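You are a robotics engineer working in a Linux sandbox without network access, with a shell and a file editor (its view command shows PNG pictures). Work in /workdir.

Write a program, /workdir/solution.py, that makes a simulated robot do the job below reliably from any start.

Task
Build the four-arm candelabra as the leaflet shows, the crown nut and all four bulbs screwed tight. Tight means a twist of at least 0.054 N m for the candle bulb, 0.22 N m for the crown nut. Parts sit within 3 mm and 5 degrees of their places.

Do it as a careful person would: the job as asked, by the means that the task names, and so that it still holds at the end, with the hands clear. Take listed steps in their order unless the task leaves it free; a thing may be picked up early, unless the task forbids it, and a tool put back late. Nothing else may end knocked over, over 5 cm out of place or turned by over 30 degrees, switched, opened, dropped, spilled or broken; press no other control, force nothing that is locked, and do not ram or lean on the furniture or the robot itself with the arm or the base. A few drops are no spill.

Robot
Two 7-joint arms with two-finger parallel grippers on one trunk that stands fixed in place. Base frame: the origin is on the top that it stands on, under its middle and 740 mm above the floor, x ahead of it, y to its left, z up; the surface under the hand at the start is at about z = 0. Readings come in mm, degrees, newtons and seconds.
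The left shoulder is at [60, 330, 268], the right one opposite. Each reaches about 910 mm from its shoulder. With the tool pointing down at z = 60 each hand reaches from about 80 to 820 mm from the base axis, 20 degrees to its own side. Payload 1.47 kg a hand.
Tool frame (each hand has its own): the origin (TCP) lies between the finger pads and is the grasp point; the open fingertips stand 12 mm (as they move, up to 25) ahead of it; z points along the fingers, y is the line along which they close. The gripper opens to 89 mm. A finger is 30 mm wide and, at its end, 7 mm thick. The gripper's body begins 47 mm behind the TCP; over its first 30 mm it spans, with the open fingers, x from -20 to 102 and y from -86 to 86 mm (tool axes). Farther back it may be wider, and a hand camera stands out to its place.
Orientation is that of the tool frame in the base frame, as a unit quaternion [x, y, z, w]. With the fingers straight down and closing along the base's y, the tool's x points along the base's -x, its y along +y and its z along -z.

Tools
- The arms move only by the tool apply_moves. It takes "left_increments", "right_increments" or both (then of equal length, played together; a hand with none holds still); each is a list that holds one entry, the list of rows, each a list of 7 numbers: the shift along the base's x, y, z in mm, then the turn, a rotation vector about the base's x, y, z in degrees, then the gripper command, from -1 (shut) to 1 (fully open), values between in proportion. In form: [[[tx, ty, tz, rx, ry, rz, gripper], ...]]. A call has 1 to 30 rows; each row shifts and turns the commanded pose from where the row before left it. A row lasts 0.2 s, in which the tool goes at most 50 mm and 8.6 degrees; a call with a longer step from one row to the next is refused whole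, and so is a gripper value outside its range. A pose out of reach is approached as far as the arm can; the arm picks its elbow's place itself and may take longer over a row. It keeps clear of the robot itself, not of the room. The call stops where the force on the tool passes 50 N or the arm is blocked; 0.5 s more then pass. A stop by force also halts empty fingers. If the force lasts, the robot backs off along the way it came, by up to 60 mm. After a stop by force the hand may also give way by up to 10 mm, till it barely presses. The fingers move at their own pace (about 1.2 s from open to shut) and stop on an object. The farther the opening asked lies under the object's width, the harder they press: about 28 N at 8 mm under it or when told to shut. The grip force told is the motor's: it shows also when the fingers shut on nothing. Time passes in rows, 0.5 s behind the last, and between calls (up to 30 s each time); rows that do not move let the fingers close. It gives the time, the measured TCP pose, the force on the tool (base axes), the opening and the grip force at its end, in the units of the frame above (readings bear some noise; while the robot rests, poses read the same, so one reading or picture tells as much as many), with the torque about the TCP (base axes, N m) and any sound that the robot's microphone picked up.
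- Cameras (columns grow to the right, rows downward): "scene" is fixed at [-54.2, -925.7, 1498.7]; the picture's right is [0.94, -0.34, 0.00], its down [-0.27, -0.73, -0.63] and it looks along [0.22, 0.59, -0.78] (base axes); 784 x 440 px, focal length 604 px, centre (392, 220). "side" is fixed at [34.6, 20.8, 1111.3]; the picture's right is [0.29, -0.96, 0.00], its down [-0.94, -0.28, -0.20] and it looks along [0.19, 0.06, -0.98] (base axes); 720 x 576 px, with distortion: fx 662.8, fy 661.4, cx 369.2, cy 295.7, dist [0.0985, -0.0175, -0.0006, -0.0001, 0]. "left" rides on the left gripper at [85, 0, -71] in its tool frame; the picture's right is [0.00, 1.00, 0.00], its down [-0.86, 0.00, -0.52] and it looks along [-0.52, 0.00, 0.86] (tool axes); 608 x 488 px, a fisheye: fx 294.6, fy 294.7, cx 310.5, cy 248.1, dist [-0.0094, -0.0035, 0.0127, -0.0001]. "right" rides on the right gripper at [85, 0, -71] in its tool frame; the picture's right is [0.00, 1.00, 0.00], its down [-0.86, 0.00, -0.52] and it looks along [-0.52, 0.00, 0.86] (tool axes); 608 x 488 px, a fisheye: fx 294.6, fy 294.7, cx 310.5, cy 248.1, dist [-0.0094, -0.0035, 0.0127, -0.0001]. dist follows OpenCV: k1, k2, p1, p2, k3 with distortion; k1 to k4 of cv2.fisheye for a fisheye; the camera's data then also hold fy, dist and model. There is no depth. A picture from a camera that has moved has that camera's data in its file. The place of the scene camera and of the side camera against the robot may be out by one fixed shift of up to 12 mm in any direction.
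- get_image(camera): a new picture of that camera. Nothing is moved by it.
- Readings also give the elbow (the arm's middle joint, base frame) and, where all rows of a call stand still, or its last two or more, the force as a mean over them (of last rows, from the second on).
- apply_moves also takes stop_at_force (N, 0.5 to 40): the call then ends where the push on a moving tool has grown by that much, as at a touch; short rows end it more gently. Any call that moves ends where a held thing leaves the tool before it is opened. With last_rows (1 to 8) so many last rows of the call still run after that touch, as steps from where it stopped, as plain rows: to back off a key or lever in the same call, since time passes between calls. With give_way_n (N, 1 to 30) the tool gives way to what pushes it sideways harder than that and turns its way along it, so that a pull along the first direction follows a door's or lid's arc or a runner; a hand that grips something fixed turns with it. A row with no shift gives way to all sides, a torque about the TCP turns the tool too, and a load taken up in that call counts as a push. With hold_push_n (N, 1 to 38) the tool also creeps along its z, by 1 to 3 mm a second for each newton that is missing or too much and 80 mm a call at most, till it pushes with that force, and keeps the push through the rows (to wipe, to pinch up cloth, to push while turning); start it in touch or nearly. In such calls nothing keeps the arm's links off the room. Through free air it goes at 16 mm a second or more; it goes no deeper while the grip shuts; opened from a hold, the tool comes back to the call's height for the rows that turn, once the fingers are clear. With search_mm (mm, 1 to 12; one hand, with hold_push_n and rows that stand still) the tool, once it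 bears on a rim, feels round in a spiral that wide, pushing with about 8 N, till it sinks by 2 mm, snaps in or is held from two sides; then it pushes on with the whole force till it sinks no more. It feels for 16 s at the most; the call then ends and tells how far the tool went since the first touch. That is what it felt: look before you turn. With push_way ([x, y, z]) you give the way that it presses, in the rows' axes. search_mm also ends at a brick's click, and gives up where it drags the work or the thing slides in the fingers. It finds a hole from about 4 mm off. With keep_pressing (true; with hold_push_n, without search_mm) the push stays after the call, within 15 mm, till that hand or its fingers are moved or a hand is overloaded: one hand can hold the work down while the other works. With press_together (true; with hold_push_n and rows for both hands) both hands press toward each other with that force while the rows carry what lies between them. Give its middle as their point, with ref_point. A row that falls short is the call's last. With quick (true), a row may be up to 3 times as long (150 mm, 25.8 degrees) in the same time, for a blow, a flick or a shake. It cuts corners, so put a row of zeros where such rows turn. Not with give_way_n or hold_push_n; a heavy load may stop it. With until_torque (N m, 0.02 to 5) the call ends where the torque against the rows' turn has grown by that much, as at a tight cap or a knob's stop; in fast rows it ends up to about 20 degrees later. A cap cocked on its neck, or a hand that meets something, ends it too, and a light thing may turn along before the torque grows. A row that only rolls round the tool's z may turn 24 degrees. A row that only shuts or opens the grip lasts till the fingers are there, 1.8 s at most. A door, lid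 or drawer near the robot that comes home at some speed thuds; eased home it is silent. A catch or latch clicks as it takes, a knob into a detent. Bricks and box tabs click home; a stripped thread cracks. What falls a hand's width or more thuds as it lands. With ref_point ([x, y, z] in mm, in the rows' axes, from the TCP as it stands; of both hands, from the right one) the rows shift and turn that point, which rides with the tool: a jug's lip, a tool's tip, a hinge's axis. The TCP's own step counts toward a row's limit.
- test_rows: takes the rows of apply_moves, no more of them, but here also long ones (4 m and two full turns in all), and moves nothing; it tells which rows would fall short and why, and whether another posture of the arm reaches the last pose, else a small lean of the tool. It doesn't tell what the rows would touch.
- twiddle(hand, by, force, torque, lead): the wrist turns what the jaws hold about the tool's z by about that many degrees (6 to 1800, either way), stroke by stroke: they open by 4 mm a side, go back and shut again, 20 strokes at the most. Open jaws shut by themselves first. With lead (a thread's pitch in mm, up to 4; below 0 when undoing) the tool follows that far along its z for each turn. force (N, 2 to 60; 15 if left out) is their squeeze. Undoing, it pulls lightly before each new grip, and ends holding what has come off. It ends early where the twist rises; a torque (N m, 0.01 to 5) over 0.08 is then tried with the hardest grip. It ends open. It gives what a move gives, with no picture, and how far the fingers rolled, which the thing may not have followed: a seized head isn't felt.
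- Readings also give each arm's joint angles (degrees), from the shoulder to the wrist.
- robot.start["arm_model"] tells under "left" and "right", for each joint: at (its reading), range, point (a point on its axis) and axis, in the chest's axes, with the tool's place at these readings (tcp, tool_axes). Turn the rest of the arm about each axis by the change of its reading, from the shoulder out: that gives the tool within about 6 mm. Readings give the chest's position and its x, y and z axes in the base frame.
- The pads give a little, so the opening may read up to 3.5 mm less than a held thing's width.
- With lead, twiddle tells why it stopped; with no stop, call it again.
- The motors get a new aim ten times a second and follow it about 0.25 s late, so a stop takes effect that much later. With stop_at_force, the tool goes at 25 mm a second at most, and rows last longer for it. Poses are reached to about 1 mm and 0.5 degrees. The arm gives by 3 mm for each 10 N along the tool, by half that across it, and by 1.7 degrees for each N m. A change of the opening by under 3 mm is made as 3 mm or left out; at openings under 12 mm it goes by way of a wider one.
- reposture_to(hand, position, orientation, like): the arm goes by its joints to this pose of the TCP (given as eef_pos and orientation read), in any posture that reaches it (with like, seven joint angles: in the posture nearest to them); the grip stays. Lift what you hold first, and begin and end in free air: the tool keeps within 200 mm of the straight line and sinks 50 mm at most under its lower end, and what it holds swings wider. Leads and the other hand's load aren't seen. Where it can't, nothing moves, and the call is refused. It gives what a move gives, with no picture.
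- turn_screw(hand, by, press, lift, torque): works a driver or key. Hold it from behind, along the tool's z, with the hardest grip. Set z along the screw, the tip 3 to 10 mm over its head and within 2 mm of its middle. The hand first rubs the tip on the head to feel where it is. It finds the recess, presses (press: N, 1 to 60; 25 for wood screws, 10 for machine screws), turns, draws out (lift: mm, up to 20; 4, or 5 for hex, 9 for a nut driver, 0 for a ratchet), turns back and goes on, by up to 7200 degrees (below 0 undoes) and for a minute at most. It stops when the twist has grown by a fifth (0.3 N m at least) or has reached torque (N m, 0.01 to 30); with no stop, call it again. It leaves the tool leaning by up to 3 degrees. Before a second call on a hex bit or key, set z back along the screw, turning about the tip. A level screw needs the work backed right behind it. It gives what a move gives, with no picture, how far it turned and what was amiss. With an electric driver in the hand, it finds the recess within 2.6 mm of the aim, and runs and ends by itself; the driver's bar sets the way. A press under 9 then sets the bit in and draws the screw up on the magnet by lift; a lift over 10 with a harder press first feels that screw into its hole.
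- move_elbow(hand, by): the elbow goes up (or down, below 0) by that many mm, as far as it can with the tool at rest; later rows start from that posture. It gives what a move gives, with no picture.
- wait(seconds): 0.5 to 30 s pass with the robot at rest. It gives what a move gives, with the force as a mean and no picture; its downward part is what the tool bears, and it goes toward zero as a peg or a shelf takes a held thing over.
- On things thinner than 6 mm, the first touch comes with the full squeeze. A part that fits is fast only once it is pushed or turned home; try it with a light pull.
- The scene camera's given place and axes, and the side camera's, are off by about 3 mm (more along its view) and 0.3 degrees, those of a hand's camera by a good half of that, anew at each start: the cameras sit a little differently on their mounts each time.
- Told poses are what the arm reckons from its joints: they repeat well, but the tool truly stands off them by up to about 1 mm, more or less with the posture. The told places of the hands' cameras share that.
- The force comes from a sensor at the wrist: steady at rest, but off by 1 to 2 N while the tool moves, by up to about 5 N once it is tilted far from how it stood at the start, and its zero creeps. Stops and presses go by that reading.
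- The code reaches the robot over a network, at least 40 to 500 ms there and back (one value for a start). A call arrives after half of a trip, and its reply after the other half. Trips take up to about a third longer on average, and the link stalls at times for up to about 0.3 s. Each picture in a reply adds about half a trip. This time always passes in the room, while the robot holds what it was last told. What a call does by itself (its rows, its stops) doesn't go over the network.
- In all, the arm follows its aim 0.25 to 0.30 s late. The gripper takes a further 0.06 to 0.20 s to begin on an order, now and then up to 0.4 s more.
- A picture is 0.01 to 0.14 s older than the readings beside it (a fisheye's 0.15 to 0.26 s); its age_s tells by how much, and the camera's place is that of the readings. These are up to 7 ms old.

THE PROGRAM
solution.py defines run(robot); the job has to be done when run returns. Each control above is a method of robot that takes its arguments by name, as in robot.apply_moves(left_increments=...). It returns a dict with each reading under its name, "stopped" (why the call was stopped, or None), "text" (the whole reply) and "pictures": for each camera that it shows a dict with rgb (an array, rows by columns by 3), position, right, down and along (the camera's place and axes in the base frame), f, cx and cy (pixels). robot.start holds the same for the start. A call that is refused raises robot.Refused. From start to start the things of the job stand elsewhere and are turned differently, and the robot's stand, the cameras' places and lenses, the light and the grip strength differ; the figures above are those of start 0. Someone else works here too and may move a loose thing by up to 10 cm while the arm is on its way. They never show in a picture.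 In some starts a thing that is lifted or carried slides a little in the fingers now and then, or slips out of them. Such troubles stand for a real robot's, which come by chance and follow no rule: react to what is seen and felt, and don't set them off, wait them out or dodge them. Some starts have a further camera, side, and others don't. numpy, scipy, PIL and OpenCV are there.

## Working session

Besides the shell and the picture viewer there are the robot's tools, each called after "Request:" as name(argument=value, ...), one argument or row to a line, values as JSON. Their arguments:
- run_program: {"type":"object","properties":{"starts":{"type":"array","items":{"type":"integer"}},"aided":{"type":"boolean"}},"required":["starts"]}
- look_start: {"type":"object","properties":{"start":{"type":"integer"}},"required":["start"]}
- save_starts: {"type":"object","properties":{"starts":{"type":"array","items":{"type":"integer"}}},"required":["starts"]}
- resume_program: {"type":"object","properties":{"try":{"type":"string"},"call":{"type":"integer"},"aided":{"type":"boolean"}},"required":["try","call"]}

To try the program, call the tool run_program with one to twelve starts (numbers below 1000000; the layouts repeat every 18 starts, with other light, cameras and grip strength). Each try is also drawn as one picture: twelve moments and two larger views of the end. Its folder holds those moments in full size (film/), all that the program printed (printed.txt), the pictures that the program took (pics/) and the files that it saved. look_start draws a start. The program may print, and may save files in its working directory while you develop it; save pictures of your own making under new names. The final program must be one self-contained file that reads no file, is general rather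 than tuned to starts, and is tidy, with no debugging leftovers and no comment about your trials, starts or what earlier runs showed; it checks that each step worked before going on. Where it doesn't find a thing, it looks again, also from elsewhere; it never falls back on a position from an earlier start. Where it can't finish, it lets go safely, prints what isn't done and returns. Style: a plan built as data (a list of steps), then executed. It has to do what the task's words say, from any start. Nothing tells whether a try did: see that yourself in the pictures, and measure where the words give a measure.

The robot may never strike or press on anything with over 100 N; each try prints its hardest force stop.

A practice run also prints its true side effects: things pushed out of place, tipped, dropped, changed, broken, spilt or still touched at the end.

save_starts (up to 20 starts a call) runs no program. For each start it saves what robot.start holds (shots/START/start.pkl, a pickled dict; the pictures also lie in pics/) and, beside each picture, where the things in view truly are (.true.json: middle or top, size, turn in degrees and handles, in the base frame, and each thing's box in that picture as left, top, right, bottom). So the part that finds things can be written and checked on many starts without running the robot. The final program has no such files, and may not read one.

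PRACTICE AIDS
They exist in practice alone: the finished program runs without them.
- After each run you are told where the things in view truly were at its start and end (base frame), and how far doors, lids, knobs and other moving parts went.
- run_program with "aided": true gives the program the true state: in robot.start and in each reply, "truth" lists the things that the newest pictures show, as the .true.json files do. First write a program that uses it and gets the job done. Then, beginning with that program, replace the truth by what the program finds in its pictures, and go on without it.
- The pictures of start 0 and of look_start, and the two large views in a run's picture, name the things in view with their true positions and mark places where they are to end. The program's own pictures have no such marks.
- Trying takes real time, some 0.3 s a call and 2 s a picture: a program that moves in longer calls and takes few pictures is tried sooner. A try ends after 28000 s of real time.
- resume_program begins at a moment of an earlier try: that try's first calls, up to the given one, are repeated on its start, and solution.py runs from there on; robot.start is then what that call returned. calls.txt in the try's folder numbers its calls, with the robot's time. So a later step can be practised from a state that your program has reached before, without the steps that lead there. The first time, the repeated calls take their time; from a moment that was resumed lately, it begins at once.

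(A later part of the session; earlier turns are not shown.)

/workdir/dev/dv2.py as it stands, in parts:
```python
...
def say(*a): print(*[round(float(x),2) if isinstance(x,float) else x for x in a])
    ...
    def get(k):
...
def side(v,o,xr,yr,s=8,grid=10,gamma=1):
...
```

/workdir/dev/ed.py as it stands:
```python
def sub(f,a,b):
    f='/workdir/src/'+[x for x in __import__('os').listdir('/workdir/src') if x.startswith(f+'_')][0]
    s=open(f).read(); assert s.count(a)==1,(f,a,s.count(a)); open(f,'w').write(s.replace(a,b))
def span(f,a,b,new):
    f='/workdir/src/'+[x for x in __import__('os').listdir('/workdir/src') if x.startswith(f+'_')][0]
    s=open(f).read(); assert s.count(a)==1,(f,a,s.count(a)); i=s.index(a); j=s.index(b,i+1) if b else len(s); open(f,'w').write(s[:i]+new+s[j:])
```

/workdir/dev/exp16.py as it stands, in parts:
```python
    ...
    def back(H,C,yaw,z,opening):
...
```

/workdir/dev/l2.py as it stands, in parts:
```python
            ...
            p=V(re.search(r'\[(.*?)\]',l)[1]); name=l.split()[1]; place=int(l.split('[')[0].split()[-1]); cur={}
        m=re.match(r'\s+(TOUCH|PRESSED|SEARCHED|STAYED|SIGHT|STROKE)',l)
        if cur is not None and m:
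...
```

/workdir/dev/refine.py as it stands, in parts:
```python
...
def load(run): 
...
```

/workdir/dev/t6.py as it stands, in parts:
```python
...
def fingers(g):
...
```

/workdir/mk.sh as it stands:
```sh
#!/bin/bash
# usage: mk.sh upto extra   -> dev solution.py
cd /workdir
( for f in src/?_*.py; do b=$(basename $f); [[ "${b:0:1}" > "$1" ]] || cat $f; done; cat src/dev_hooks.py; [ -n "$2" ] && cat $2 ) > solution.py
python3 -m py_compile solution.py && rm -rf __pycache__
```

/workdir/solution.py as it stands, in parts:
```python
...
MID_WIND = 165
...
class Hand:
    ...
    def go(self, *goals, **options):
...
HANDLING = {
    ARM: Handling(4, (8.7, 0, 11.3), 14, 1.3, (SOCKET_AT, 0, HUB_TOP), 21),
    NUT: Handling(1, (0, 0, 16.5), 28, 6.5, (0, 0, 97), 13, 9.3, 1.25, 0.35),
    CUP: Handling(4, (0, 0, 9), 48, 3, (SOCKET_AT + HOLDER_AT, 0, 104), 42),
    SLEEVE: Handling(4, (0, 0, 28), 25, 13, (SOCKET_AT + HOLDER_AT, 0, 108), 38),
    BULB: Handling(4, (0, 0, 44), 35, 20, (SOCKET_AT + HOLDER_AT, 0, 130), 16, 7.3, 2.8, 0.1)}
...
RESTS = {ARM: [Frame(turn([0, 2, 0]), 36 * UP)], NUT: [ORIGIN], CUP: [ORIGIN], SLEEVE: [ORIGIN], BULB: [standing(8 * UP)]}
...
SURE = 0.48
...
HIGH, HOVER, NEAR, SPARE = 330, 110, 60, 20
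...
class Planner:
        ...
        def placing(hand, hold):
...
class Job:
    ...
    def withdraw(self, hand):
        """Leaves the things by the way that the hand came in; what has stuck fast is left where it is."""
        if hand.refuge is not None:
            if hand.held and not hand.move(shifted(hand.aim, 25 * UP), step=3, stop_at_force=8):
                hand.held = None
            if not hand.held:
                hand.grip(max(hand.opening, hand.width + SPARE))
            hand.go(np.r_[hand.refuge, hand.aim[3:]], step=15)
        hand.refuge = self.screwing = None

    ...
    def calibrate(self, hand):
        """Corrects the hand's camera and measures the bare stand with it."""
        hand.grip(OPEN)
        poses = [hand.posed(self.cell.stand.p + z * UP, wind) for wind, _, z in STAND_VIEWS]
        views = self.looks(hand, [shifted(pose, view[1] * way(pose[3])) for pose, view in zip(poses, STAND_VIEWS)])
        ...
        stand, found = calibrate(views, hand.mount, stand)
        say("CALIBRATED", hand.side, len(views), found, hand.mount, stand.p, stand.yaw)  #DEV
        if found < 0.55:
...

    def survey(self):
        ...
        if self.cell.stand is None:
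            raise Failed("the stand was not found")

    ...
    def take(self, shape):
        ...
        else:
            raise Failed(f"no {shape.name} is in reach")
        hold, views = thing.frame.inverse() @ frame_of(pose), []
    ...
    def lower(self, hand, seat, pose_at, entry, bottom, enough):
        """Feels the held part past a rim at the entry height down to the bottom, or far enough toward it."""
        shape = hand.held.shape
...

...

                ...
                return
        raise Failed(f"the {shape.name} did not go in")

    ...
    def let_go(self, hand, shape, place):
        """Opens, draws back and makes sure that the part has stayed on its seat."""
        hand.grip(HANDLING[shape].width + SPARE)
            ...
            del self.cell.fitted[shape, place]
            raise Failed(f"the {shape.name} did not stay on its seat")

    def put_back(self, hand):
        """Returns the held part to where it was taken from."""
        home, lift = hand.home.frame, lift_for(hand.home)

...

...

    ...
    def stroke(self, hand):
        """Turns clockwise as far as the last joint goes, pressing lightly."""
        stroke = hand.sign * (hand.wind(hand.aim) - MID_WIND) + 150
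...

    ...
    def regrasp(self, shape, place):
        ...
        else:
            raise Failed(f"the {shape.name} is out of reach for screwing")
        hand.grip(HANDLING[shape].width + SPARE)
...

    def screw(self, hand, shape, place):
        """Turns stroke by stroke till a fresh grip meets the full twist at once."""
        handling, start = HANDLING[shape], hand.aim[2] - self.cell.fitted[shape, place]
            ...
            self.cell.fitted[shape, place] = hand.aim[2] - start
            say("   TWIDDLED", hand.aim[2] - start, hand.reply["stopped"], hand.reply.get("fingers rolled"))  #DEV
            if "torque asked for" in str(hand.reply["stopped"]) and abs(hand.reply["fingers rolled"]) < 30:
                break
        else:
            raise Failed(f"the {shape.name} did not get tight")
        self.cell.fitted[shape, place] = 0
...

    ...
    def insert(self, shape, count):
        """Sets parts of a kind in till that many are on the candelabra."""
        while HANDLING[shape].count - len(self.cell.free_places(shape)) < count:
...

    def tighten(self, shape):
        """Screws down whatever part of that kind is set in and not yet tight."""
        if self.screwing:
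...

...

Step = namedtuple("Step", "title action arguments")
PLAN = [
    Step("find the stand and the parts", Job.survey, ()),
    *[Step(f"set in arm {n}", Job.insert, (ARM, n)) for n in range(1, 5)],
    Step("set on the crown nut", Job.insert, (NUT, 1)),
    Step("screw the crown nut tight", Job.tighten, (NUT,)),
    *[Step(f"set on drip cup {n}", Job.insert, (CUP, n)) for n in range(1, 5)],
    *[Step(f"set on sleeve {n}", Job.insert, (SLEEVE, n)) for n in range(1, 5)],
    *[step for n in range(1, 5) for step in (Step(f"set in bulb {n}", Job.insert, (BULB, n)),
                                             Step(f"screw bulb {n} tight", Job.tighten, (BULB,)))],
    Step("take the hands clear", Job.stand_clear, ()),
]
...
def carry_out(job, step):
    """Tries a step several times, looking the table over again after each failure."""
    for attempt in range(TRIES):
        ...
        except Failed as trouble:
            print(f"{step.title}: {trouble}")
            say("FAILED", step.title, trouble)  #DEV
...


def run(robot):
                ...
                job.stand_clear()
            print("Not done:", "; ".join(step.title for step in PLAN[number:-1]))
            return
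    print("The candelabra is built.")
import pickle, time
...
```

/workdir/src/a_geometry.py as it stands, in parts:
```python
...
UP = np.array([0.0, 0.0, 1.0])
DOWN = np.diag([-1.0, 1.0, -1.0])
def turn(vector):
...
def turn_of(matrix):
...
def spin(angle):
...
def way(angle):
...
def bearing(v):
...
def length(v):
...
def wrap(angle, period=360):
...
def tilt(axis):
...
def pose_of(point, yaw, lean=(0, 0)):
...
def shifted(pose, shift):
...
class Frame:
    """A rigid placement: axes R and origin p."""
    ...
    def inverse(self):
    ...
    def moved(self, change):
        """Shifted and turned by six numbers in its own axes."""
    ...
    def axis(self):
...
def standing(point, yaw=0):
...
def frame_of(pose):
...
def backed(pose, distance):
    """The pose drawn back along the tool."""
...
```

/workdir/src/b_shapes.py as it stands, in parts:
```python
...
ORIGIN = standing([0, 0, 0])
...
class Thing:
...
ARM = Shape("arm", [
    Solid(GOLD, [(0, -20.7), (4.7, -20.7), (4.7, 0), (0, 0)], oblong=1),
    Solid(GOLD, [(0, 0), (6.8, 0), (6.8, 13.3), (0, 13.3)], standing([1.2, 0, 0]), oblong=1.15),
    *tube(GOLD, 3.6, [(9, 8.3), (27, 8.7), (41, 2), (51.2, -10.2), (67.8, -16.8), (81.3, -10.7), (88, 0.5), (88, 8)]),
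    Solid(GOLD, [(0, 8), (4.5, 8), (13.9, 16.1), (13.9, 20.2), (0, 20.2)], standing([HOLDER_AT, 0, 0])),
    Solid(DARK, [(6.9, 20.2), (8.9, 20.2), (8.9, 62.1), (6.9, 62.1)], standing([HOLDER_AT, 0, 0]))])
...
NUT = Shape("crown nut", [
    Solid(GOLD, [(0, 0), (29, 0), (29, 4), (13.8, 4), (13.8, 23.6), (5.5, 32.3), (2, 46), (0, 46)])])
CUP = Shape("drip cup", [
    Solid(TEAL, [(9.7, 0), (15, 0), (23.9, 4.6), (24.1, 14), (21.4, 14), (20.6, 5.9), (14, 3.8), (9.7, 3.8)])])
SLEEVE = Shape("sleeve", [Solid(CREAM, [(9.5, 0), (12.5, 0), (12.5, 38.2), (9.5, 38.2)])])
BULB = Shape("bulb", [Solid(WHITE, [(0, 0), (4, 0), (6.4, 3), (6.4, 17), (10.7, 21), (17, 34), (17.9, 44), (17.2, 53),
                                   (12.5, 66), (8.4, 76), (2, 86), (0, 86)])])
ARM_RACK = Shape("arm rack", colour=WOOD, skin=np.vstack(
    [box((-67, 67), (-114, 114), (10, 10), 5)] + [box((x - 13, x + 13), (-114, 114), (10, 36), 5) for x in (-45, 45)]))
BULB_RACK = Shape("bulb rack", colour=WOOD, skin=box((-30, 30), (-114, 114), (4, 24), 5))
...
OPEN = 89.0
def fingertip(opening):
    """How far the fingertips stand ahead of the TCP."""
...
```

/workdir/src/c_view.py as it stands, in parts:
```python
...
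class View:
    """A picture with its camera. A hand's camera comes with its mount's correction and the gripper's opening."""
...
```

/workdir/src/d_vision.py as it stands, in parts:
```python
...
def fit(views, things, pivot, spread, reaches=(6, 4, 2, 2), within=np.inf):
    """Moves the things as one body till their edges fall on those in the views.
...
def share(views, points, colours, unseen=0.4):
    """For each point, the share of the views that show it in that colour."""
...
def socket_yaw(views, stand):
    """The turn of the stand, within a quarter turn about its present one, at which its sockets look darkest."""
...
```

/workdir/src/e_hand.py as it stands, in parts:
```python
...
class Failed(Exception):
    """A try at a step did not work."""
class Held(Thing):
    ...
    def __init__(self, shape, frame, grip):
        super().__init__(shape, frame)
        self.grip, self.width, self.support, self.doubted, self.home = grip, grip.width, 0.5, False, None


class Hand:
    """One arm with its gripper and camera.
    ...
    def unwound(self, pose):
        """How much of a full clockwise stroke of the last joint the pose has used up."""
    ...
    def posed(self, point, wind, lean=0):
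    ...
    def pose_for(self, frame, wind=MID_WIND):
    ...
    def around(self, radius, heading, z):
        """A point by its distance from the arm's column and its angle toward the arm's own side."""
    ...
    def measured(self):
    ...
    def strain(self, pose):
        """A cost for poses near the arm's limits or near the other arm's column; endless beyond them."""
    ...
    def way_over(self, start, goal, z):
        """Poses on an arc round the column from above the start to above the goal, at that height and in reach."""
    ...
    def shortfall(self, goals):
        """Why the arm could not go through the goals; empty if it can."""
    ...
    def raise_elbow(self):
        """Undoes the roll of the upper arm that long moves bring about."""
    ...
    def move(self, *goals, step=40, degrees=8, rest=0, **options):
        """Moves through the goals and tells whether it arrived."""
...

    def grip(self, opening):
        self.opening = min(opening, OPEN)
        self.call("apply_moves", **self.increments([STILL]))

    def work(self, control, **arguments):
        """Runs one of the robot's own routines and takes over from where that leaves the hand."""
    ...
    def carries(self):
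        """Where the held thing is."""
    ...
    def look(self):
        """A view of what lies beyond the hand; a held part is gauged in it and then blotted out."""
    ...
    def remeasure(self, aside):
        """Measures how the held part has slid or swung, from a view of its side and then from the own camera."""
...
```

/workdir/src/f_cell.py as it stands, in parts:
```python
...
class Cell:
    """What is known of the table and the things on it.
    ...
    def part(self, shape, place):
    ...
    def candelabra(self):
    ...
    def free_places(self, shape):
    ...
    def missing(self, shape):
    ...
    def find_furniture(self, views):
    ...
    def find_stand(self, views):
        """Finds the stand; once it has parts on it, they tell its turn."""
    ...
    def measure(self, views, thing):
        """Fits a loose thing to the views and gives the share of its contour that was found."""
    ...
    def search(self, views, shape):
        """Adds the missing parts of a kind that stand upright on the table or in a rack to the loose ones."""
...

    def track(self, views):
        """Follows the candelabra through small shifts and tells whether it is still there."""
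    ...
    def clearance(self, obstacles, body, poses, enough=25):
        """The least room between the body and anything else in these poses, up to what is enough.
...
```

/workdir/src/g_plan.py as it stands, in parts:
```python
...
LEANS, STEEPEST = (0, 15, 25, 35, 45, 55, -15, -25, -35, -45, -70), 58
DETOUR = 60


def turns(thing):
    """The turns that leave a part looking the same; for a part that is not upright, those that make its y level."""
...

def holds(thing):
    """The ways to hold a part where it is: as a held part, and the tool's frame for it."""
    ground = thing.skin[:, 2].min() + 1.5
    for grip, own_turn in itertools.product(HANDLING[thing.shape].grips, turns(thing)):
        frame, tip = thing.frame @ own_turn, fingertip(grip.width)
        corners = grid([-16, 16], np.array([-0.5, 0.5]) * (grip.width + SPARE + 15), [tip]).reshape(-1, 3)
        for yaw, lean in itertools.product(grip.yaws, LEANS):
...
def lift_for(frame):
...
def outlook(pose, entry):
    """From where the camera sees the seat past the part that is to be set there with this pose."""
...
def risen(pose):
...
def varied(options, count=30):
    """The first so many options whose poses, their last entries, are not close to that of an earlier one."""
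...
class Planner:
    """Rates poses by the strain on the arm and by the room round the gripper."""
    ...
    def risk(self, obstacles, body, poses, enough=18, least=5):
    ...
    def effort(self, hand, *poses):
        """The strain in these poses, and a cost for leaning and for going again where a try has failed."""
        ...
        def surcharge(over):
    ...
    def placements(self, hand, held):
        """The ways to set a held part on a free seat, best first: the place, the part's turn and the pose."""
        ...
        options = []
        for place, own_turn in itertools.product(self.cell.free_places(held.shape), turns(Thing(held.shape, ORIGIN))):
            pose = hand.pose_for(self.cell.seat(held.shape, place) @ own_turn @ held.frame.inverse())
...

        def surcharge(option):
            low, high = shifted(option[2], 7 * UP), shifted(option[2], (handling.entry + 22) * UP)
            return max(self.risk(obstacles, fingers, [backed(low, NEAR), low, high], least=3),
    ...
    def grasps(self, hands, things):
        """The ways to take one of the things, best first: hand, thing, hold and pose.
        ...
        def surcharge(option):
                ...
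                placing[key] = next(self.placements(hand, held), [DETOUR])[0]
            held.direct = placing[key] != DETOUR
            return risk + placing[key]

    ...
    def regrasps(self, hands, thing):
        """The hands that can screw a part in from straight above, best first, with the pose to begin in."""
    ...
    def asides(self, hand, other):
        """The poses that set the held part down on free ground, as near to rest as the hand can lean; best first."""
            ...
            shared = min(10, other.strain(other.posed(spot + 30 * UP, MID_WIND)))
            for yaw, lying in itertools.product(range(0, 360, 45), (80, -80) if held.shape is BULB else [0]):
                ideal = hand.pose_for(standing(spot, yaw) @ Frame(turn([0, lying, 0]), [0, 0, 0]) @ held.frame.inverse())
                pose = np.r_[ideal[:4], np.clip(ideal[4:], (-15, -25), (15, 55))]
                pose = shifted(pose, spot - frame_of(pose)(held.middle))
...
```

```bash
cd /workdir/dev; python3 - <<'E'
from ed import *
span('g','def turns(thing):','def holds','''def spins(shape):
    """The turns about its own axis that leave a part looking the same."""
    return [0] if shape is ARM else range(0, 360, 15)


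def likenesses(thing):
    """The frames that fit a part equally well; for a round part that is not upright, those whose y is level."""
    level = bearing(thing.frame.R[2])
    yaws = spins(thing.shape) if thing.shape is ARM or abs(thing.frame.axis[2]) > 0.98 else (level, level + 180)
    ends = [ORIGIN, Frame(DOWN, 2 * SLEEVE.middle * UP)] if thing.shape is SLEEVE else [ORIGIN]
    return [thing.frame @ standing([0, 0, 0], yaw) @ end for yaw in yaws for end in ends]


''')
sub('g','''    for grip, own_turn in itertools.product(HANDLING[thing.shape].grips, turns(thing)):
        frame, tip = thing.frame @ own_turn, fingertip(grip.width)
''','''    for grip, frame in itertools.product(HANDLING[thing.shape].grips, likenesses(thing)):
        tip = fingertip(grip.width)
''')
span('g','        for place, own_turn in itertools.product(self.cell.free_places','        def surcharge(option):\n            low, high','''        for place, yaw in itertools.product(self.cell.free_places(held.shape), spins(held.shape)):
            pose = hand.pose_for(self.cell.seat(held.shape, place) @ standing([0, 0, 0], yaw) @ held.frame.inverse())
            cost = self.effort(hand, pose, outlook(pose, handling.entry), backed(pose, NEAR))
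            options.append((cost + bool(handling.pitch) * hand.unwound(pose) / 60, (place, yaw, pose)))

''')
sub('g','            held.direct = placing[key] != DETOUR\n','')
sub('g','''            for yaw, lying in itertools.product(range(0, 360, 45), (80, -80) if held.shape is BULB else [0]):
                ideal = hand.pose_for(standing(spot, yaw) @ Frame(turn([0, lying, 0]), [0, 0, 0]) @ held.frame.inverse())
''','''            for yaw, rotation in itertools.product(range(0, 360, 45), LAID.get(held.shape, [(0, 0, 0)])):
                ideal = hand.pose_for(Frame(spin(yaw) @ turn(rotation), spot) @ held.frame.inverse())
''')
sub('g','DETOUR = 60\n','LAID = {ARM: [(88, 0, 0), (-88, 0, 0)], BULB: [(0, 80, 0), (0, -80, 0)]}\nDETOUR = 60\n')
sub('e','self.grip, self.width, self.support, self.doubted, self.home = grip, grip.width, 0.5, False, None','self.grip, self.width, self.support, self.doubted, self.home = grip, grip.width, 0.5, False, None')
E
cat > ../src/h_job.py <<'E'


# ---------------------------------------------------------------- moving about and looking

LOOKOUTS = [(300, 60), (330, 15), (500, 5), (470, -30), (290, -20), (290, -55)]
CLOSE_UPS = [(40, 80, 150), (130, 20, 170), (220, 80, 190), (310, 50, 150), (175, 60, 230)]


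class Crew:
    """The two hands at the table. One of them moves at a time, while the other is parked."""

    def __init__(self, robot):
        self.cell = Cell(robot.start)
        self.planner = Planner(self.cell)
        self.hands = Hand(robot, "left"), Hand(robot, "right")
        self.winds = itertools.cycle((90, 200, 20, 290))

    def other(self, hand):
        return self.hands[hand is self.hands[0]]

    def travel(self, hand, goal, *then):
        """Goes to the goal if the arm can get there and on through the other poses, and tells whether it did."""
        route = self.planner.route(hand, self.other(hand), goal)
        trouble = hand.shortfall([*route, goal, *then]) if route else "no way"
        if trouble and "another posture" not in trouble or not hand.move(*route):
            return False
        hand.raise_elbow()
        return not (trouble and hand.shortfall([goal, *then])) and hand.move(goal, rest=2)

    def reach(self, hand, *poses):
        self.park(self.other(hand))
        return self.travel(hand, *poses)

    def park(self, hand):
        if hand.parked:
            return
        wind, obstacles = np.clip(hand.wind(hand.aim), 30, 300), self.cell.obstacles()
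        poses = [hand.posed(hand.around(280, heading, HIGH), wind) for heading in range(40, -50, -15)]
        poses.sort(key=lambda pose: self.planner.risk(obstacles, hand.body, [pose], 30))
        if not any(self.travel(hand, pose) for pose in poses):
            raise Failed(f"the {hand.side} hand could not get out of the way")
        hand.parked = True

    def withdraw(self, hand):
        """Leaves the things by the way that the hand came in; what has stuck fast is left where it is."""
        if hand.refuge is not None:
            if hand.held and not hand.move(shifted(hand.aim, 25 * UP), step=3, stop_at_force=8):
                hand.held = None
            if not hand.held:
                hand.grip(max(hand.opening, hand.width + SPARE))
            refuge, hand.refuge = hand.refuge, None
            hand.go(np.r_[refuge, hand.aim[3:]], step=15)

    def looks(self, hand, poses):
        views, obstacles = [], self.cell.obstacles()
        hand.grip(OPEN)
        for pose in poses:
            if hand.strain(pose) < np.inf and self.cell.clearance(obstacles, hand.body, risen(pose)) > 15:
                if self.reach(hand, pose):
                    views.append(hand.look())
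        return views

    def look_round(self, hands):
        wind = next(self.winds)
        return [view for hand in sorted(hands, key=lambda hand: hand.parked)
                for view in self.looks(hand, [hand.posed(hand.around(*spot, HIGH), wind, 20) for spot in LOOKOUTS])]

    def look_at(self, hand, point):
        poses = [(hand.posed(point + z * UP, wind), aside) for wind, aside, z in CLOSE_UPS]
        return self.looks(hand, [shifted(pose, aside * way(pose[3])) for pose, aside in poses])

    def calibrate(self, hand, views):
        """Corrects the hand's camera and measures the bare stand with it; far views fill in for close ones."""
        close, before = self.look_at(hand, self.cell.stand.p), hand.mount.copy()
        close += [view for view in views if view.mount is hand.mount and len(close) < 3]
        stand = standing(self.cell.stand.p * [1, 1, 0], socket_yaw(close, self.cell.stand))
        stand, found = calibrate(close, hand.mount, stand) if close else (None, 0)
        say("CALIBRATED", hand.side, len(close), found, hand.mount, stand.p, stand.yaw)  #DEV
        if found < 0.55:
            hand.mount[:] = before
            return False
        self.cell.stand = stand
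        return True

    def find_parts(self, views):
        cell = self.cell
        cell.loose = [thing for thing in cell.loose if cell.measure(views, thing) > SURE]
        for shape in filter(cell.missing, HANDLING):
            cell.search(views, shape)

    def survey(self):
        """Finds the stand and, with empty hands, all else; it looks from further places while anything is missing."""
        cell, free = self.cell, [hand for hand in self.hands if not hand.held]
        unsure = [] if cell.fitted else free
        for _ in range(3):
            views = self.look_round(free)
            if not views or not cell.find_stand(views):
                continue
            if len(free) == 2:
                cell.find_furniture(views)
            unsure = [hand for hand in sorted(unsure, key=lambda hand: hand.parked) if not self.calibrate(hand, views)]
            if len(free) == 2:
                self.find_parts(views)
            say("SURVEY", [(t.shape.name, t.middle, round(t.frame.yaw)) for t in cell.things()])  #DEV
            if not unsure and (len(free) < 2 or not any(map(cell.missing, HANDLING))):
                return
        if cell.stand is None:
            raise Failed("the stand was not found")

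    def show(self, hand):
        """Holds the part out to the other hand's camera, which sees from the side how it lies between the fingers."""
        other = self.other(hand)
        other.grip(0)
        for x, z in itertools.product((300, 240, 360), (270, 300)):
            shown = hand.pose_for(frame_of(pose_of([x, 30 * hand.sign, z], 0, (-45 * hand.sign, 0))))
            eyes = [other.pose_for(frame_of(pose_of(shown[:3] + [0, -gap * hand.sign, 60], 0, (15 * hand.sign, 0))))
                    for gap in (140, 175, 210)]
            if self.reach(hand, shown) and any(self.travel(other, eye) for eye in eyes):
                return hand.remeasure(other.look())
        raise Failed(f"the {hand.held.shape.name} could not be shown to the other hand")


# ---------------------------------------------------------------- the job

POKES = [np.zeros(3), *(1.2 * way(np.arange(0, 360, 90))), *(2.2 * way(np.arange(45, 405, 60)))]


class Job(Crew):
    """screwing is the hand that is still on a part which it has started on its thread, with the part's place."""

    def __init__(self, robot):
        super().__init__(robot)
        self.tight, self.screwing = set(), None

    # taking

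    def close_on(self, hand, pose, width):
        """Goes in along the tool to the pose and grips what is there."""
        hand.refuge = hand.aim[:3]
        hand.move(pose, step=5, rest=2, stop_at_force=6)
        if length(hand.measured()[:3] - pose[:3]) > 3.5:
            raise Failed("the fingers met something on their way in")
        hand.grip(0)
        if abs(hand.width + 0.5 - width) > 3.5:
            raise Failed("the fingers did not close on the part")

    def go_for(self, shape):
        """Brings a hand to above a loose part that it can take."""
        things = [thing for thing in self.cell.loose if thing.shape is shape]
        for cost, (hand, thing, held, pose) in varied(self.planner.grasps(self.hands, things)):
            say("TAKE", shape.name, hand.side, thing.middle, pose, cost)  #DEV
            self.park(self.other(hand))
            seats = [option[-1] for _, option in varied(self.planner.placements(hand, held), 5)]
            troubles = (hand.shortfall([*hand.way_over(hand.aim, seat, 280), seat]) for seat in seats)
            if seats and all(trouble and "another posture" not in trouble for trouble in troubles):
                continue
            hand.grip(held.grip.width + SPARE)
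            if self.reach(hand, backed(pose, HOVER), pose):
                return hand, thing, held, pose, bool(seats)
        raise Failed(f"no {shape.name} is in reach" if things else f"no {shape.name} was found")

    def take(self, shape):
        hand, thing, held, pose, direct = self.go_for(shape)
        hold = thing.frame.inverse() @ frame_of(pose)
        for distance in (HOVER, NEAR):
            if distance != HOVER:
                hand.go(backed(pose, distance), step=20, rest=2)
            found = self.cell.measure([hand.look()], thing)
            say("   MEASURE", found, thing.frame.p, turn_of(thing.frame.R))  #DEV
            if found < SURE:
                self.cell.doubt(thing)
                raise Failed(f"the {shape.name} is not where it was")
            pose = hand.pose_for(thing.frame @ hold, hand.wind(pose))
        self.planner.misses.append((hand, pose))
        self.close_on(hand, pose, held.grip.width)
        self.cell.loose.remove(thing)
        frame = frame_of(pose) @ held.frame
        held.frame, held.width = frame_of(hand.measured()).inverse() @ frame, hand.width
        held.frame.p[1] -= held.frame(np.array(held.grip.point))[1]
        held.home = frame if direct and tilt(frame.axis) < 5 else None
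        hand.held = held
        lifted = shifted(hand.aim, lift_for(frame) * UP)
        hand.go(lifted, step=6)
        hand.go(backed(lifted, HOVER), step=25, rest=2)
        hand.refuge = None
        hand.look()
        self.planner.misses.pop()
        return hand

    # setting in and down

    def lower(self, hand, seat, pose_at, entry, bottom, enough):
        """Feels the held part past a rim at the entry height down to the bottom, or far enough toward it."""
        shape = hand.held.shape
        pressing = dict(hold_push_n=hand.held.grip.push, push_way=[0, 0, -1])

        def height():
            return (hand.carries().p - seat.p)[2]

        def press():
            before = np.inf
            while bottom + 1.5 < height() < before - 2:
                before = height()
                hand.move(hand.aim, rest=6, give_way_n=1.5, **pressing)
                say("   PRESSED", hand.carries().p - seat.p)  #DEV

        for poke in POKES[:None if shape is NUT else 3]:
            hand.go(shifted(hand.aim, max(0, entry + 4 - height()) * UP), shifted(pose_at(entry + 4), poke), step=5, rest=1)
            hand.move(shifted(pose_at(bottom - 4), poke), step=1.2, stop_at_force=2.5)
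            say("   TOUCH", hand.carries().p - seat.p)  #DEV
            press()
            if height() > enough and shape is not NUT:
                hand.move(hand.aim, rest=2, search_mm=2.5, **pressing)
                say("   SEARCHED", hand.carries().p - seat.p)  #DEV
            if height() < enough:
                return
        hand.held.doubted = True
        raise Failed(f"the {shape.name} did not go in")

    def sight(self, hand, views, shape, place):
        """Adds a view of the seat and gives the seat's frame, unless the candelabra or the held part has moved."""
        views.append(hand.look())
        if hand.held and hand.held.doubted:
            raise Failed(f"the {shape.name} has moved between the fingers")
        if len(views) == 1 and not self.cell.track(views):
            raise Failed("the candelabra is not where it was")
        return self.cell.sight(views, shape, place)

    def set_in(self, hand):
        shape, handling, views = hand.held.shape, HANDLING[hand.held.shape], []
        if hand.held.doubted:
            self.show(hand)
        for cost, (place, yaw, pose) in varied(self.planner.placements(hand, hand.held)):
            say("SET", shape.name, place, pose, cost)  #DEV
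            if self.reach(hand, outlook(pose, handling.entry), pose):
                break
        else:
            self.put_down(hand)
            raise Failed(f"the {shape.name} could not be brought to a seat as it was held")

        def pose_at(height):
            return hand.pose_for(seat @ standing(height * UP, yaw) @ hand.held.frame.inverse(), hand.wind(pose))

        seat = self.sight(hand, views, shape, place)
        hand.go(pose_at(handling.entry + 22), step=20, rest=2)
        hand.refuge = hand.aim[:3]
        seat = self.sight(hand, views, shape, place)
        self.planner.misses.append((hand, pose))
        self.lower(hand, seat, pose_at, handling.entry, handling.thread, handling.entry - 2.2 if handling.pitch else 5)
        self.planner.misses.pop()
        if handling.pitch and length(hand.aim[4:]) < 3:
            self.start_thread(hand, seat)
            self.screwing = hand, place
        self.cell.fitted[shape, place] = (hand.carries().p - seat.p)[2] if handling.pitch else 0
        opening, hand.held = hand.width + SPARE, None
        if not self.screwing:
            self.let_go(hand, opening, shape, place)

    def let_go(self, hand, opening, shape, place):
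        """Opens, draws back and makes sure that the part has stayed on its seat."""
        hand.grip(opening)
        hand.go(backed(hand.aim, 20), step=7)
        hand.go(backed(hand.aim, NEAR - 20), step=20, rest=2)
        hand.refuge = self.screwing = None
        thing, views = self.cell.part(shape, place), [hand.look()]
        motion, found = fit(views, [thing], thing.frame, [2, 2, 2, 0, 0, 0])
        coloured = share(views, motion(thing.skin), shape.colours, 0.8).mean()
        say("   STAYED", shape.name, found, coloured, thing.frame.inverse()(motion(thing.frame.p)))  #DEV
        if found < 0.3:
            del self.cell.fitted[shape, place]
            raise Failed(f"the {shape.name} did not stay on its seat")

    def put_back(self, hand):
        """Returns the held part to where it was taken from."""
        home, lift = hand.held.home, lift_for(hand.held.home)

        def pose_at(height):
            return hand.pose_for(standing(height * UP) @ home @ hand.held.frame.inverse())

        if hand.held.doubted:
            self.show(hand)
        if self.reach(hand, backed(pose_at(lift), HOVER), pose_at(0)):
            hand.refuge = hand.aim[:3]
            hand.go(pose_at(lift), step=5, stop_at_force=6)
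            self.lower(hand, home, pose_at, lift - 6, 0, 5)
            hand.held = None

    def put_down(self, hand):
        """Returns the held part to its place if it can, or else sets it down on free ground."""
        if hand.held.home:
            with contextlib.suppress(Failed):
                self.put_back(hand)
            self.withdraw(hand)
        if hand.held:
            for _, (pose,) in varied(self.planner.asides(hand, self.other(hand))):
                if self.reach(hand, backed(pose, HOVER), pose):
                    hand.refuge = hand.aim[:3]
                    hand.move(shifted(pose, -20 * UP), step=4, stop_at_force=3)
                    hand.held = None
                    return self.withdraw(hand)
            raise Failed(f"there is no free ground for the {hand.held.shape.name}")

    # screwing

    def stroke(self, hand):
        """Turns clockwise as far as the last joint goes, pressing lightly."""
        stroke = hand.sign * (hand.wind(hand.aim) - MID_WIND) + 150
        hand.move(hand.aim - [0, 0, 0, stroke, 0, 0], degrees=15, hold_push_n=3.5, give_way_n=1.5, until_torque=0.12)

    def start_thread(self, hand, seat):
        self.stroke(hand)
        say("   STROKE", hand.carries().p - seat.p)  #DEV
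        if (hand.carries().p - seat.p)[2] > HANDLING[hand.held.shape].thread + 1.3:
            raise Failed(f"the {hand.held.shape.name} did not take its thread")

    def regrasp(self, shape, place):
        width = HANDLING[shape].grips[0].width
        for _, (hand, pose) in self.planner.regrasps(self.hands, self.cell.part(shape, place)):
            hand.grip(width + SPARE)
            if self.reach(hand, backed(pose, NEAR), pose):
                break
        else:
            raise Failed(f"the {shape.name} is out of reach for screwing")
        pose[:2] = self.sight(hand, [], shape, place).p[:2]
        hand.go(backed(pose, NEAR))
        self.close_on(hand, pose, width)
        self.stroke(hand)
        return hand

    def screw(self, hand, shape, place):
        """Turns stroke by stroke till a fresh grip meets the full twist at once."""
        handling, start = HANDLING[shape], hand.aim[2] - self.cell.fitted[shape, place]
        for _ in range(7):
            hand.work("twiddle", by=1080, lead=handling.pitch, torque=handling.twist)
            self.cell.fitted[shape, place] = hand.aim[2] - start
            say("   TWIDDLED", hand.aim[2] - start, hand.reply["stopped"], hand.reply.get("fingers rolled"))  #DEV
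            if "torque asked for" in str(hand.reply["stopped"]) and abs(hand.reply["fingers rolled"]) < 30:
                break
        else:
            raise Failed(f"the {shape.name} did not get tight")
        self.cell.fitted[shape, place] = 0
        opening = handling.grips[0].width + SPARE
        if shape is BULB:
            self.straighten(hand, opening, self.cell.seat(shape, place))
        self.let_go(hand, opening, shape, place)
        self.tight.add((shape, place))

    def straighten(self, hand, opening, seat):
        """Screwing a bulb turns its arm in the socket; shutting the fingers across the bulb's place turns it back."""
        middle = hand.posed(seat.p, MID_WIND)[3]
        yaw = middle + wrap(seat.yaw - middle, 180)
        hand.grip(opening)
        hand.go(np.r_[hand.aim[:3], yaw, hand.aim[4:]], degrees=15)
        hand.go(pose_of([*seat.p[:2], hand.aim[2]], yaw), rest=1)
        hand.grip(0)

    # steps

    def insert(self, shape, count):
        """Sets parts of a kind in till that many are on the candelabra."""
        while HANDLING[shape].count - len(self.cell.free_places(shape)) < count:
            self.set_in(next((hand for hand in self.hands if hand.held), None) or self.take(shape))

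    def tighten(self, shape):
        """Screws down whatever part of that kind is set in and not yet tight."""
        if self.screwing:
            self.screw(self.screwing[0], shape, self.screwing[1])
        for key in [key for key in self.cell.fitted if key[0] is shape and key not in self.tight]:
            self.screw(self.regrasp(*key), *key)

    def recover(self, give_up_part):
        self.screwing = None
        for hand in self.hands:
            self.withdraw(hand)
            if hand.held and give_up_part:
                self.put_down(hand)

    def stand_clear(self):
        for hand in self.hands:
            self.park(hand)


Step = namedtuple("Step", "title action arguments")
PLAN = [
    Step("find the stand and the parts", Job.survey, ()),
    *[Step(f"set in arm {n}", Job.insert, (ARM, n)) for n in range(1, 5)],
    Step("set on the crown nut", Job.insert, (NUT, 1)),
    Step("screw the crown nut tight", Job.tighten, (NUT,)),
    *[Step(f"set on drip cup {n}", Job.insert, (CUP, n)) for n in range(1, 5)],
    *[Step(f"set on sleeve {n}", Job.insert, (SLEEVE, n)) for n in range(1, 5)],
    *[step for n in range(1, 5) for step in (Step(f"set in bulb {n}", Job.insert, (BULB, n)),
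                                             Step(f"screw bulb {n} tight", Job.tighten, (BULB,)))],
    Step("take the hands clear", Job.stand_clear, ()),
]
TRIES = 9


def carry_out(job, step):
    """Tries a step several times, looking the table over again after each failure."""
    for attempt in range(TRIES):
        try:
            if attempt:
                job.recover(give_up_part=attempt % 3 == 0)
                job.survey()
            say("STEP", step.title, attempt)  #DEV
            step.action(job, *step.arguments)
            return True
        except Failed as trouble:
            print(f"{step.title}: {trouble}")
            say("FAILED", step.title, trouble)  #DEV
    return False


def run(robot):
    job = Job(robot)
    for number, step in enumerate(PLAN):
        if not carry_out(job, step):
            with contextlib.suppress(Failed):
                job.recover(give_up_part=True)
                job.stand_clear()
            print("Not done:", "; ".join(step.title for step in PLAN[number:-1]))
            return
    print("The candelabra is built.")
E
python3 - <<'E'
from ed import *
sub('f','    def track(self','''    def doubt(self, thing):
        self.loose.remove(thing)
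        self.doubts.append(thing.middle)

    def track(self''')
sub('e','''    def grip(self, opening):
        self.opening = min(opening, OPEN)
''','''    def grip(self, opening):
        self.opening = min(opening, OPEN)
''')
E
cat > p2.py <<'E'
from dv2 import *
import sys
class FakeRobot:
    class Refused(Exception): pass
    def __init__(s,start): s.start=start
    def wait(s,seconds): return s.start
NAMES={'arm':ARM,'cup':CUP,'sleeve':SLEEVE,'bulb':BULB,'nut':NUT}
def setup(s):
    st=pickle.load(open(f'/workdir/shots/{s}/start.pkl','rb')); c=Cell(st); hands=[Hand(FakeRobot(st),x) for x in('left','right')]
    T={}
    for f in glob.glob(f'/workdir/shots/{s}/pics/*.true.json'):
        for t in json.load(open(f))['things']: T[tuple(t['centre'])]=t
    for t in T.values():
        C=np.array(t['centre'])*[1,1,0]; n=t['name'].split()[-1]
        if n=='stand': c.stand=standing(C,t['yaw'])
        elif n=='arm':
            y=t['yaw']; c.loose.append(Thing(ARM,standing(C-47.5*way(y),y)@RESTS[ARM]))
        elif n in NAMES: c.loose.append(Thing(NAMES[n],standing(C)@RESTS[NAMES[n]]))
    views=[View(st['pictures'][k]) for k in st['pictures'] if k!='side']
    c.find_furniture(views)
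    A=[t for t in c.loose if t.shape is ARM]; B=[t for t in c.loose if t.shape is BULB]
    c.furniture[ARM_RACK]=Thing(ARM_RACK,standing(np.mean([t.frame([45,0,0]*np.ones(3)) for t in A],0)*[1,1,0],A[0].frame.yaw))
    if len(B)==3: B.append(Thing(BULB,standing(2*B[2].frame.p-B[1].frame.p))); c.loose.append(B[-1])
    d=B[1].frame.p-B[0].frame.p
    c.furniture[BULB_RACK]=Thing(BULB_RACK,standing(np.mean([t.frame.p for t in B],0)*[1,1,0],bearing(d)+90))
    return c,hands
def play(c,hands):
    P=Planner(c); out=[]; ok=True
    for h in hands: h.parked=True
    for shape in (ARM,NUT,CUP,SLEEVE,BULB):
        if shape is NUT: c.loose=[t for t in c.loose if t.shape is not NUT]; c.fitted[NUT,0]=0; out.append('N%.1f'%next(P.regrasps(hands,Thing(NUT,c.seat(NUT,0))),[np.inf])[0]); continue
        for k in range(4):
            things=[t for t in c.loose if t.shape is shape]
            if not things: out.append('?'); c.fitted[shape,c.free_places(shape)[0]]=0; continue
            g=next(P.grasps(hands,things),None)
            if g is None: out.append(shape.name.upper()+'_NOGRASP'); ok=False; c.loose.remove(things[0]); c.fitted[shape,c.free_places(shape)[0]]=0; continue
            cost,(h,th,held,pose)=g; c.loose.remove(th)
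            pl=next(P.placements(h,held),None)
            if pl is None: out.append(shape.name.upper()+'_DETOUR'); ok=False; c.fitted[shape,c.free_places(shape)[0]]=0; continue
            c2,(place,tn,p2)=pl
            c.fitted[shape,place]=0
            for x in hands: x.parked=x is not h
            out.append(f'{shape.name[0]}{h.side[0].upper()}{pose[5]:.0f}'+('H' if held.grip.width==18 else ''))
            if shape is BULB and next(P.regrasps(hands,Thing(BULB,c.seat(BULB,place))),None) is None: out[-1]+='_NOSCREW'; ok=False
    return ok,' '.join(out)
if __name__=='__main__':
  for s in sys.argv[1:]:
    t0=time.time(); print(s,*play(*setup(s)),'%.0fs'%(time.time()-t0),flush=True)
E
cd ..; ./mk.sh z; (python3 dev/p2.py 1 2 3 4 5 6 7 8 9 > /tmp/a.txt 2>&1 &  python3 dev/p2.py 10 11 12 13 14 15 16 17 0 > /tmp/b.txt 2>&1; wait); cat /tmp/a.txt /tmp/b.txt
```

```text
1 True aL2 aL2 aL2 aL2 N1.9 dL-0 dL-0 dL-15 dL-25 sR-25 sR0 sR-15 sR-15 bR0 bR0 bR0 bR0 69s
2 True aL2 aL2 aL2 aL2 N1.9 dL0 dL-0 dL-15 dL-25 sL-15 sL0 sR0 sR0 bR0 bR0 bR0 bR0 56s
3 True aL2 aL2 aL2 aL2 N1.9 dL-0 dL-15 dL-15 dL-25 sR0 sR-15 sR-15 sR-25 bR0 bR0 bR0 bR0 58s
4 True aL2 aL2 aL2 aL2 N1.9 dL15 dL-15 dL-25 dL-25 sR0 sR-25 sR0 sR-25 bR0 bR0 bR0 bR0 64s
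5 True aL2 aL2 aL2 aL2 N1.9 dL0 dL0 dL-15 dL-25 sR0 sR-0 sR-15 sR-15 bR0 bR0 bR0 bR0 51s
6 True aL2 aL2 aL2 aL2 N1.9 dL15 dL-0 dL15 dL-25 sL0 sL-15 sL0 sR0 bR0 bR0 bR0 bR0 75s
7 True aL2 aL2 aL2 aL2 N1.9 dL0 dL0 dL15 dL-15 sL0 sL0 sR0 sR-15 bR0 bR0 bR0 bR0 57s
8 True aL2 aL2 aL2 aL2 N1.9 dL-15 dL-15 dL-25 dL-25 sL-25 sR0 sR0 sR-15 bR0 bR0 bR0 bR0 49s
9 True aL2 aL2 aL2 aL2 N1.9 dL-15 dL-15 dL-25 dL-25 sL-0 sR-0 sR15 sR-15 bR0 bR0 bR0 bR0 59s
10 True aL2 aL2 aL2 aL2 N1.9 dL-15 dL-15 dL-15 dL-25 sL0 sL0 sR0 sR0 bR0 bR0 bR0 bR0 64s
11 True aL2 aL2 aL2 aL2 N1.9 dL-0 dL-25 dL-15 dL-25 sL0 sL0 sR0 sL0 bL0 bL0 bR0 bR0 47s
12 True aL2 aL2 aL2 aL2 N1.9 dL0 dL-0 dL-15 dL-25 sR0 sR0 sR0 sR-0 bR0 bR0 bR0 bR0 43s
13 True aL2 aL2 aL2 aL2 N1.9 dL15 dL-25 dL15 dL-25 sR0 sR0 sR-0 sR-25 bR0 bR0 bR0 bL0 42s
14 True aL2 aL2 aL2 aL2 N1.9 dL-15 dL0 dL0 dL0 sL0 sL0 sL0 sL15 bL0 bL0 bL0 bL0 45s
15 True aL2 aL2 aL2 aL2 N1.9 dL-0 dL-15 dL-15 dL-15 sL0 sL0 sR0 sR15 bR-0 bR0 bR0 bL0 43s
16 True aL2 aL2 aL2 aL2 N1.9 dL-15 dL-15 dL-15 dL-25 sR-15 sR0 sR15 sR15 bR0 bR0 bR0 bR0 71s
17 True aL2 aL2 aL2 aL2 N1.9 dL-15 dL-0 dL-15 dL-25 sR-45 sR0 sR-0 sR-15 bR0 bR0 bR0 bR0 43s
0 True aL2 aL2 aL2 aL2 N1.9 dL-25 dL-0 dL-25 dL-25 sL0 sL-15 sL0 sR-0 bR0 bR0 bR0 bR0 62s
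```

```bash
cd /workdir; cat > /tmp/x3.py <<'E'

_take = Job.take; _seen = set()
def take(self, shape):
    hand = _take(self, shape)
    if shape not in _seen:
        _seen.add(shape); hand.held.doubted = True; say("   FORCED DOUBT")
    return hand
Job.take = take
E
./mk.sh z /tmp/x3.py
```

```text
(no output)
```

Request:
run_program(
  starts=[7,8,9],
)

```text
start 7: the program ran to its end; ended at 2341 s after 1146 calls; force stops 0; side effects: none; picture: runs/025_start7/film.png
truly, at the start (base frame, mm): candelabra stand middle [325.0, 3.0, 55.0], turned -52.0 degrees; candelabra arm middle [394.0, 360.0, 54.0], turned 178.0 degrees; enamel drip cup middle [368.0, 451.0, 7.0], turned -122.0 degrees; candle sleeve middle [453.0, -134.0, 19.0], turned -101.0 degrees; candelabra arm middle [392.0, 300.0, 54.0], turned 178.0 degrees; enamel drip cup middle [254.0, 374.0, 7.0], turned -82.0 degrees; candle sleeve middle [324.0, -170.0, 19.0], turned -79.0 degrees; candelabra arm middle [390.0, 240.0, 54.0], turned 178.0 degrees; enamel drip cup middle [151.0, 195.0, 7.0], turned -107.0 degrees; candle sleeve middle [211.0, -283.0, 19.0], turned -75.0 degrees; candelabra arm middle [387.0, 180.0, 54.0], turned 178.0 degrees; enamel drip cup middle [162.0, 87.0, 7.0], turned -68.0 degrees; candle sleeve middle [346.0, -313.0, 19.0], turned -65.0 degrees; candle bulb middle [417.0, -207.0, 51.0], turned 103.0 degrees; candle bulb middle [431.0, -265.0, 51.0], turned 103.0 degrees; candle bulb middle [445.0, -324.0, 51.0], turned 103.0 degrees
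truly, at the end (base frame, mm): candelabra stand middle [325.0, 3.0, 55.0], turned -52.0 degrees; candelabra arm middle [367.0, -52.0, 104.0], turned -53.0 degrees; enamel drip cup middle [258.0, 88.0, 111.0], turned -170.0 degrees; candle sleeve middle [257.0, 88.0, 127.0], turned -19.0 degrees; candelabra arm middle [282.0, 56.0, 104.0], turned 128.0 degrees; enamel drip cup middle [240.0, -66.0, 111.0], turned -163.0 degrees; candle sleeve middle [411.0, 70.0, 127.0], turned -11.0 degrees; candelabra arm middle [272.0, -40.0, 104.0], turned -141.0 degrees; enamel drip cup middle [391.0, -85.0, 111.0], turned 140.0 degrees; candle sleeve middle [240.0, -66.0, 127.0], turned -51.0 degrees; candelabra arm middle [379.0, 45.0, 104.0], turned 38.0 degrees; enamel drip cup middle [411.0, 69.0, 111.0], turned 82.0 degrees; candle sleeve middle [391.0, -84.0, 127.0], turned 63.0 degrees; candle bulb middle [391.0, -84.0, 173.0], turned 36.0 degrees; candle bulb middle [240.0, -66.0, 172.0], turned 54.0 degrees; candle bulb middle [257.0, 88.0, 172.0], turned 69.0 degrees
set on the crown nut: the crown nut was not made out between the fingers
set on drip cup 1: the drip cup was not made out between the fingers
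set on drip cup 1: the drip cup was not made out between the fingers
set on drip cup 1: the drip cup was not made out between the fingers
set on sleeve 1: the sleeve has moved between the fingers
The candelabra is built.

start 8: the program ran to its end; ended at 2225 s after 1093 calls; force stops 0; side effects: none; picture: runs/025_start8/film.png
truly, at the start (base frame, mm): candelabra stand middle [343.0, 72.0, 55.0], turned -19.0 degrees; candelabra arm middle [414.0, 443.0, 54.0], turned -179.0 degrees; enamel drip cup middle [151.0, 388.0, 7.0], turned -128.0 degrees; candle sleeve middle [311.0, -69.0, 19.0], turned -114.0 degrees; candelabra arm middle [416.0, 383.0, 54.0], turned -179.0 degrees; enamel drip cup middle [239.0, 420.0, 7.0], turned -109.0 degrees; candle sleeve middle [296.0, -171.0, 19.0], turned -84.0 degrees; candelabra arm middle [417.0, 323.0, 54.0], turned -179.0 degrees; enamel drip cup middle [184.0, 307.0, 7.0], turned -91.0 degrees; candle sleeve middle [306.0, -224.0, 19.0], turned -125.0 degrees; candelabra arm middle [418.0, 263.0, 54.0], turned -179.0 degrees; enamel drip cup middle [135.0, 169.0, 7.0], turned -86.0 degrees; candle sleeve middle [232.0, -316.0, 19.0], turned -76.0 degrees; candle bulb middle [405.0, -112.0, 51.0], turned 102.0 degrees; candle bulb middle [417.0, -170.0, 51.0], turned 102.0 degrees; candle bulb middle [430.0, -229.0, 51.0], turned 102.0 degrees
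truly, at the end (base frame, mm): candelabra stand middle [342.0, 72.0, 55.0], turned -18.0 degrees; candelabra arm middle [407.0, 50.0, 104.0], turned -19.0 degrees; enamel drip cup middle [305.0, -30.0, 111.0], turned -120.0 degrees; candle sleeve middle [446.0, 37.0, 127.0], turned -15.0 degrees; candelabra arm middle [319.0, 7.0, 104.0], turned -110.0 degrees; enamel drip cup middle [377.0, 175.0, 111.0], turned -113.0 degrees; candle sleeve middle [306.0, -31.0, 127.0], turned -30.0 degrees; candelabra arm middle [278.0, 95.0, 104.0], turned 160.0 degrees; enamel drip cup middle [240.0, 109.0, 111.0], turned -65.0 degrees; candle sleeve middle [377.0, 175.0, 127.0], turned -173.0 degrees; candelabra arm middle [365.0, 137.0, 104.0], turned 71.0 degrees; enamel drip cup middle [446.0, 37.0, 111.0], turned -153.0 degrees; candle sleeve middle [240.0, 109.0, 127.0], turned 144.0 degrees; candle bulb middle [446.0, 37.0, 172.0], turned -142.0 degrees; candle bulb middle [305.0, -31.0, 173.0], turned 54.0 degrees; candle bulb middle [378.0, 175.0, 172.0], turned -112.0 degrees
set on the crown nut: the crown nut was not made out between the fingers
set on drip cup 1: the drip cup has moved between the fingers
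set on drip cup 1: the drip cup has moved between the fingers
set on drip cup 1: the drip cup has moved between the fingers
set on sleeve 1: the sleeve is not where it was
The candelabra is built.

start 9: the program ran to its end; ended at 3005 s after 1643 calls; force stops 0; side effects: none; picture: runs/025_start9/film.png
truly, at the start (base frame, mm): candelabra stand middle [322.0, 23.0, 55.0], turned -49.0 degrees; candelabra arm middle [339.0, 391.0, 54.0], turned -173.0 degrees; enamel drip cup middle [76.0, 451.0, 7.0], turned -113.0 degrees; candle sleeve middle [268.0, -126.0, 19.0], turned -73.0 degrees; candelabra arm middle [346.0, 332.0, 54.0], turned -173.0 degrees; enamel drip cup middle [222.0, 419.0, 7.0], turned -74.0 degrees; candle sleeve middle [214.0, -168.0, 19.0], turned -96.0 degrees; candelabra arm middle [353.0, 272.0, 54.0], turned -173.0 degrees; enamel drip cup middle [96.0, 227.0, 7.0], turned -120.0 degrees; candle sleeve middle [253.0, -288.0, 19.0], turned -84.0 degrees; candelabra arm middle [360.0, 213.0, 54.0], turned -173.0 degrees; enamel drip cup middle [184.0, 210.0, 7.0], turned -99.0 degrees; candle sleeve middle [240.0, -366.0, 19.0], turned -95.0 degrees; candle bulb middle [354.0, -146.0, 51.0], turned 92.0 degrees; candle bulb middle [356.0, -206.0, 51.0], turned 92.0 degrees; candle bulb middle [359.0, -266.0, 51.0], turned 92.0 degrees
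truly, at the end (base frame, mm): candelabra stand middle [322.0, 23.0, 55.0], turned -49.0 degrees; candelabra arm middle [367.0, -29.0, 104.0], turned -49.0 degrees; enamel drip cup middle [393.0, -60.0, 111.0], turned -133.0 degrees; candle sleeve middle [393.0, -60.0, 127.0], turned -169.0 degrees; candelabra arm middle [277.0, 76.0, 104.0], turned 130.0 degrees; enamel drip cup middle [404.0, 94.0, 111.0], turned -154.0 degrees; candle sleeve middle [239.0, -47.0, 127.0], turned -11.0 degrees; candelabra arm middle [270.0, -22.0, 104.0], turned -139.0 degrees; enamel drip cup middle [239.0, -48.0, 111.0], turned -35.0 degrees; candle sleeve middle [252.0, 107.0, 127.0], turned -179.0 degrees; candelabra arm middle [374.0, 68.0, 104.0], turned 40.0 degrees; enamel drip cup middle [251.0, 107.0, 111.0], turned -103.0 degrees; candle sleeve middle [405.0, 94.0, 127.0], turned -100.0 degrees; candle bulb middle [239.0, -48.0, 173.0], turned -36.0 degrees; candle bulb middle [393.0, -59.0, 173.0], turned 32.0 degrees; candle bulb middle [405.0, 94.0, 172.0], turned -91.0 degrees
set on the crown nut: the crown nut was not made out between the fingers
set on the crown nut: the crown nut has moved between the fingers
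set on drip cup 1: the drip cup was not made out between the fingers
set on drip cup 1: the drip cup has moved between the fingers
set on drip cup 1: the drip cup was not made out between the fingers
set on drip cup 3: the left hand was held up
set on drip cup 4: the left hand was held up
set in bulb 4: the bulb has moved between the fingers
set in bulb 4: the bulb has moved between the fingers
set in bulb 4: the bulb has moved between the fingers
The candelabra is built.
```

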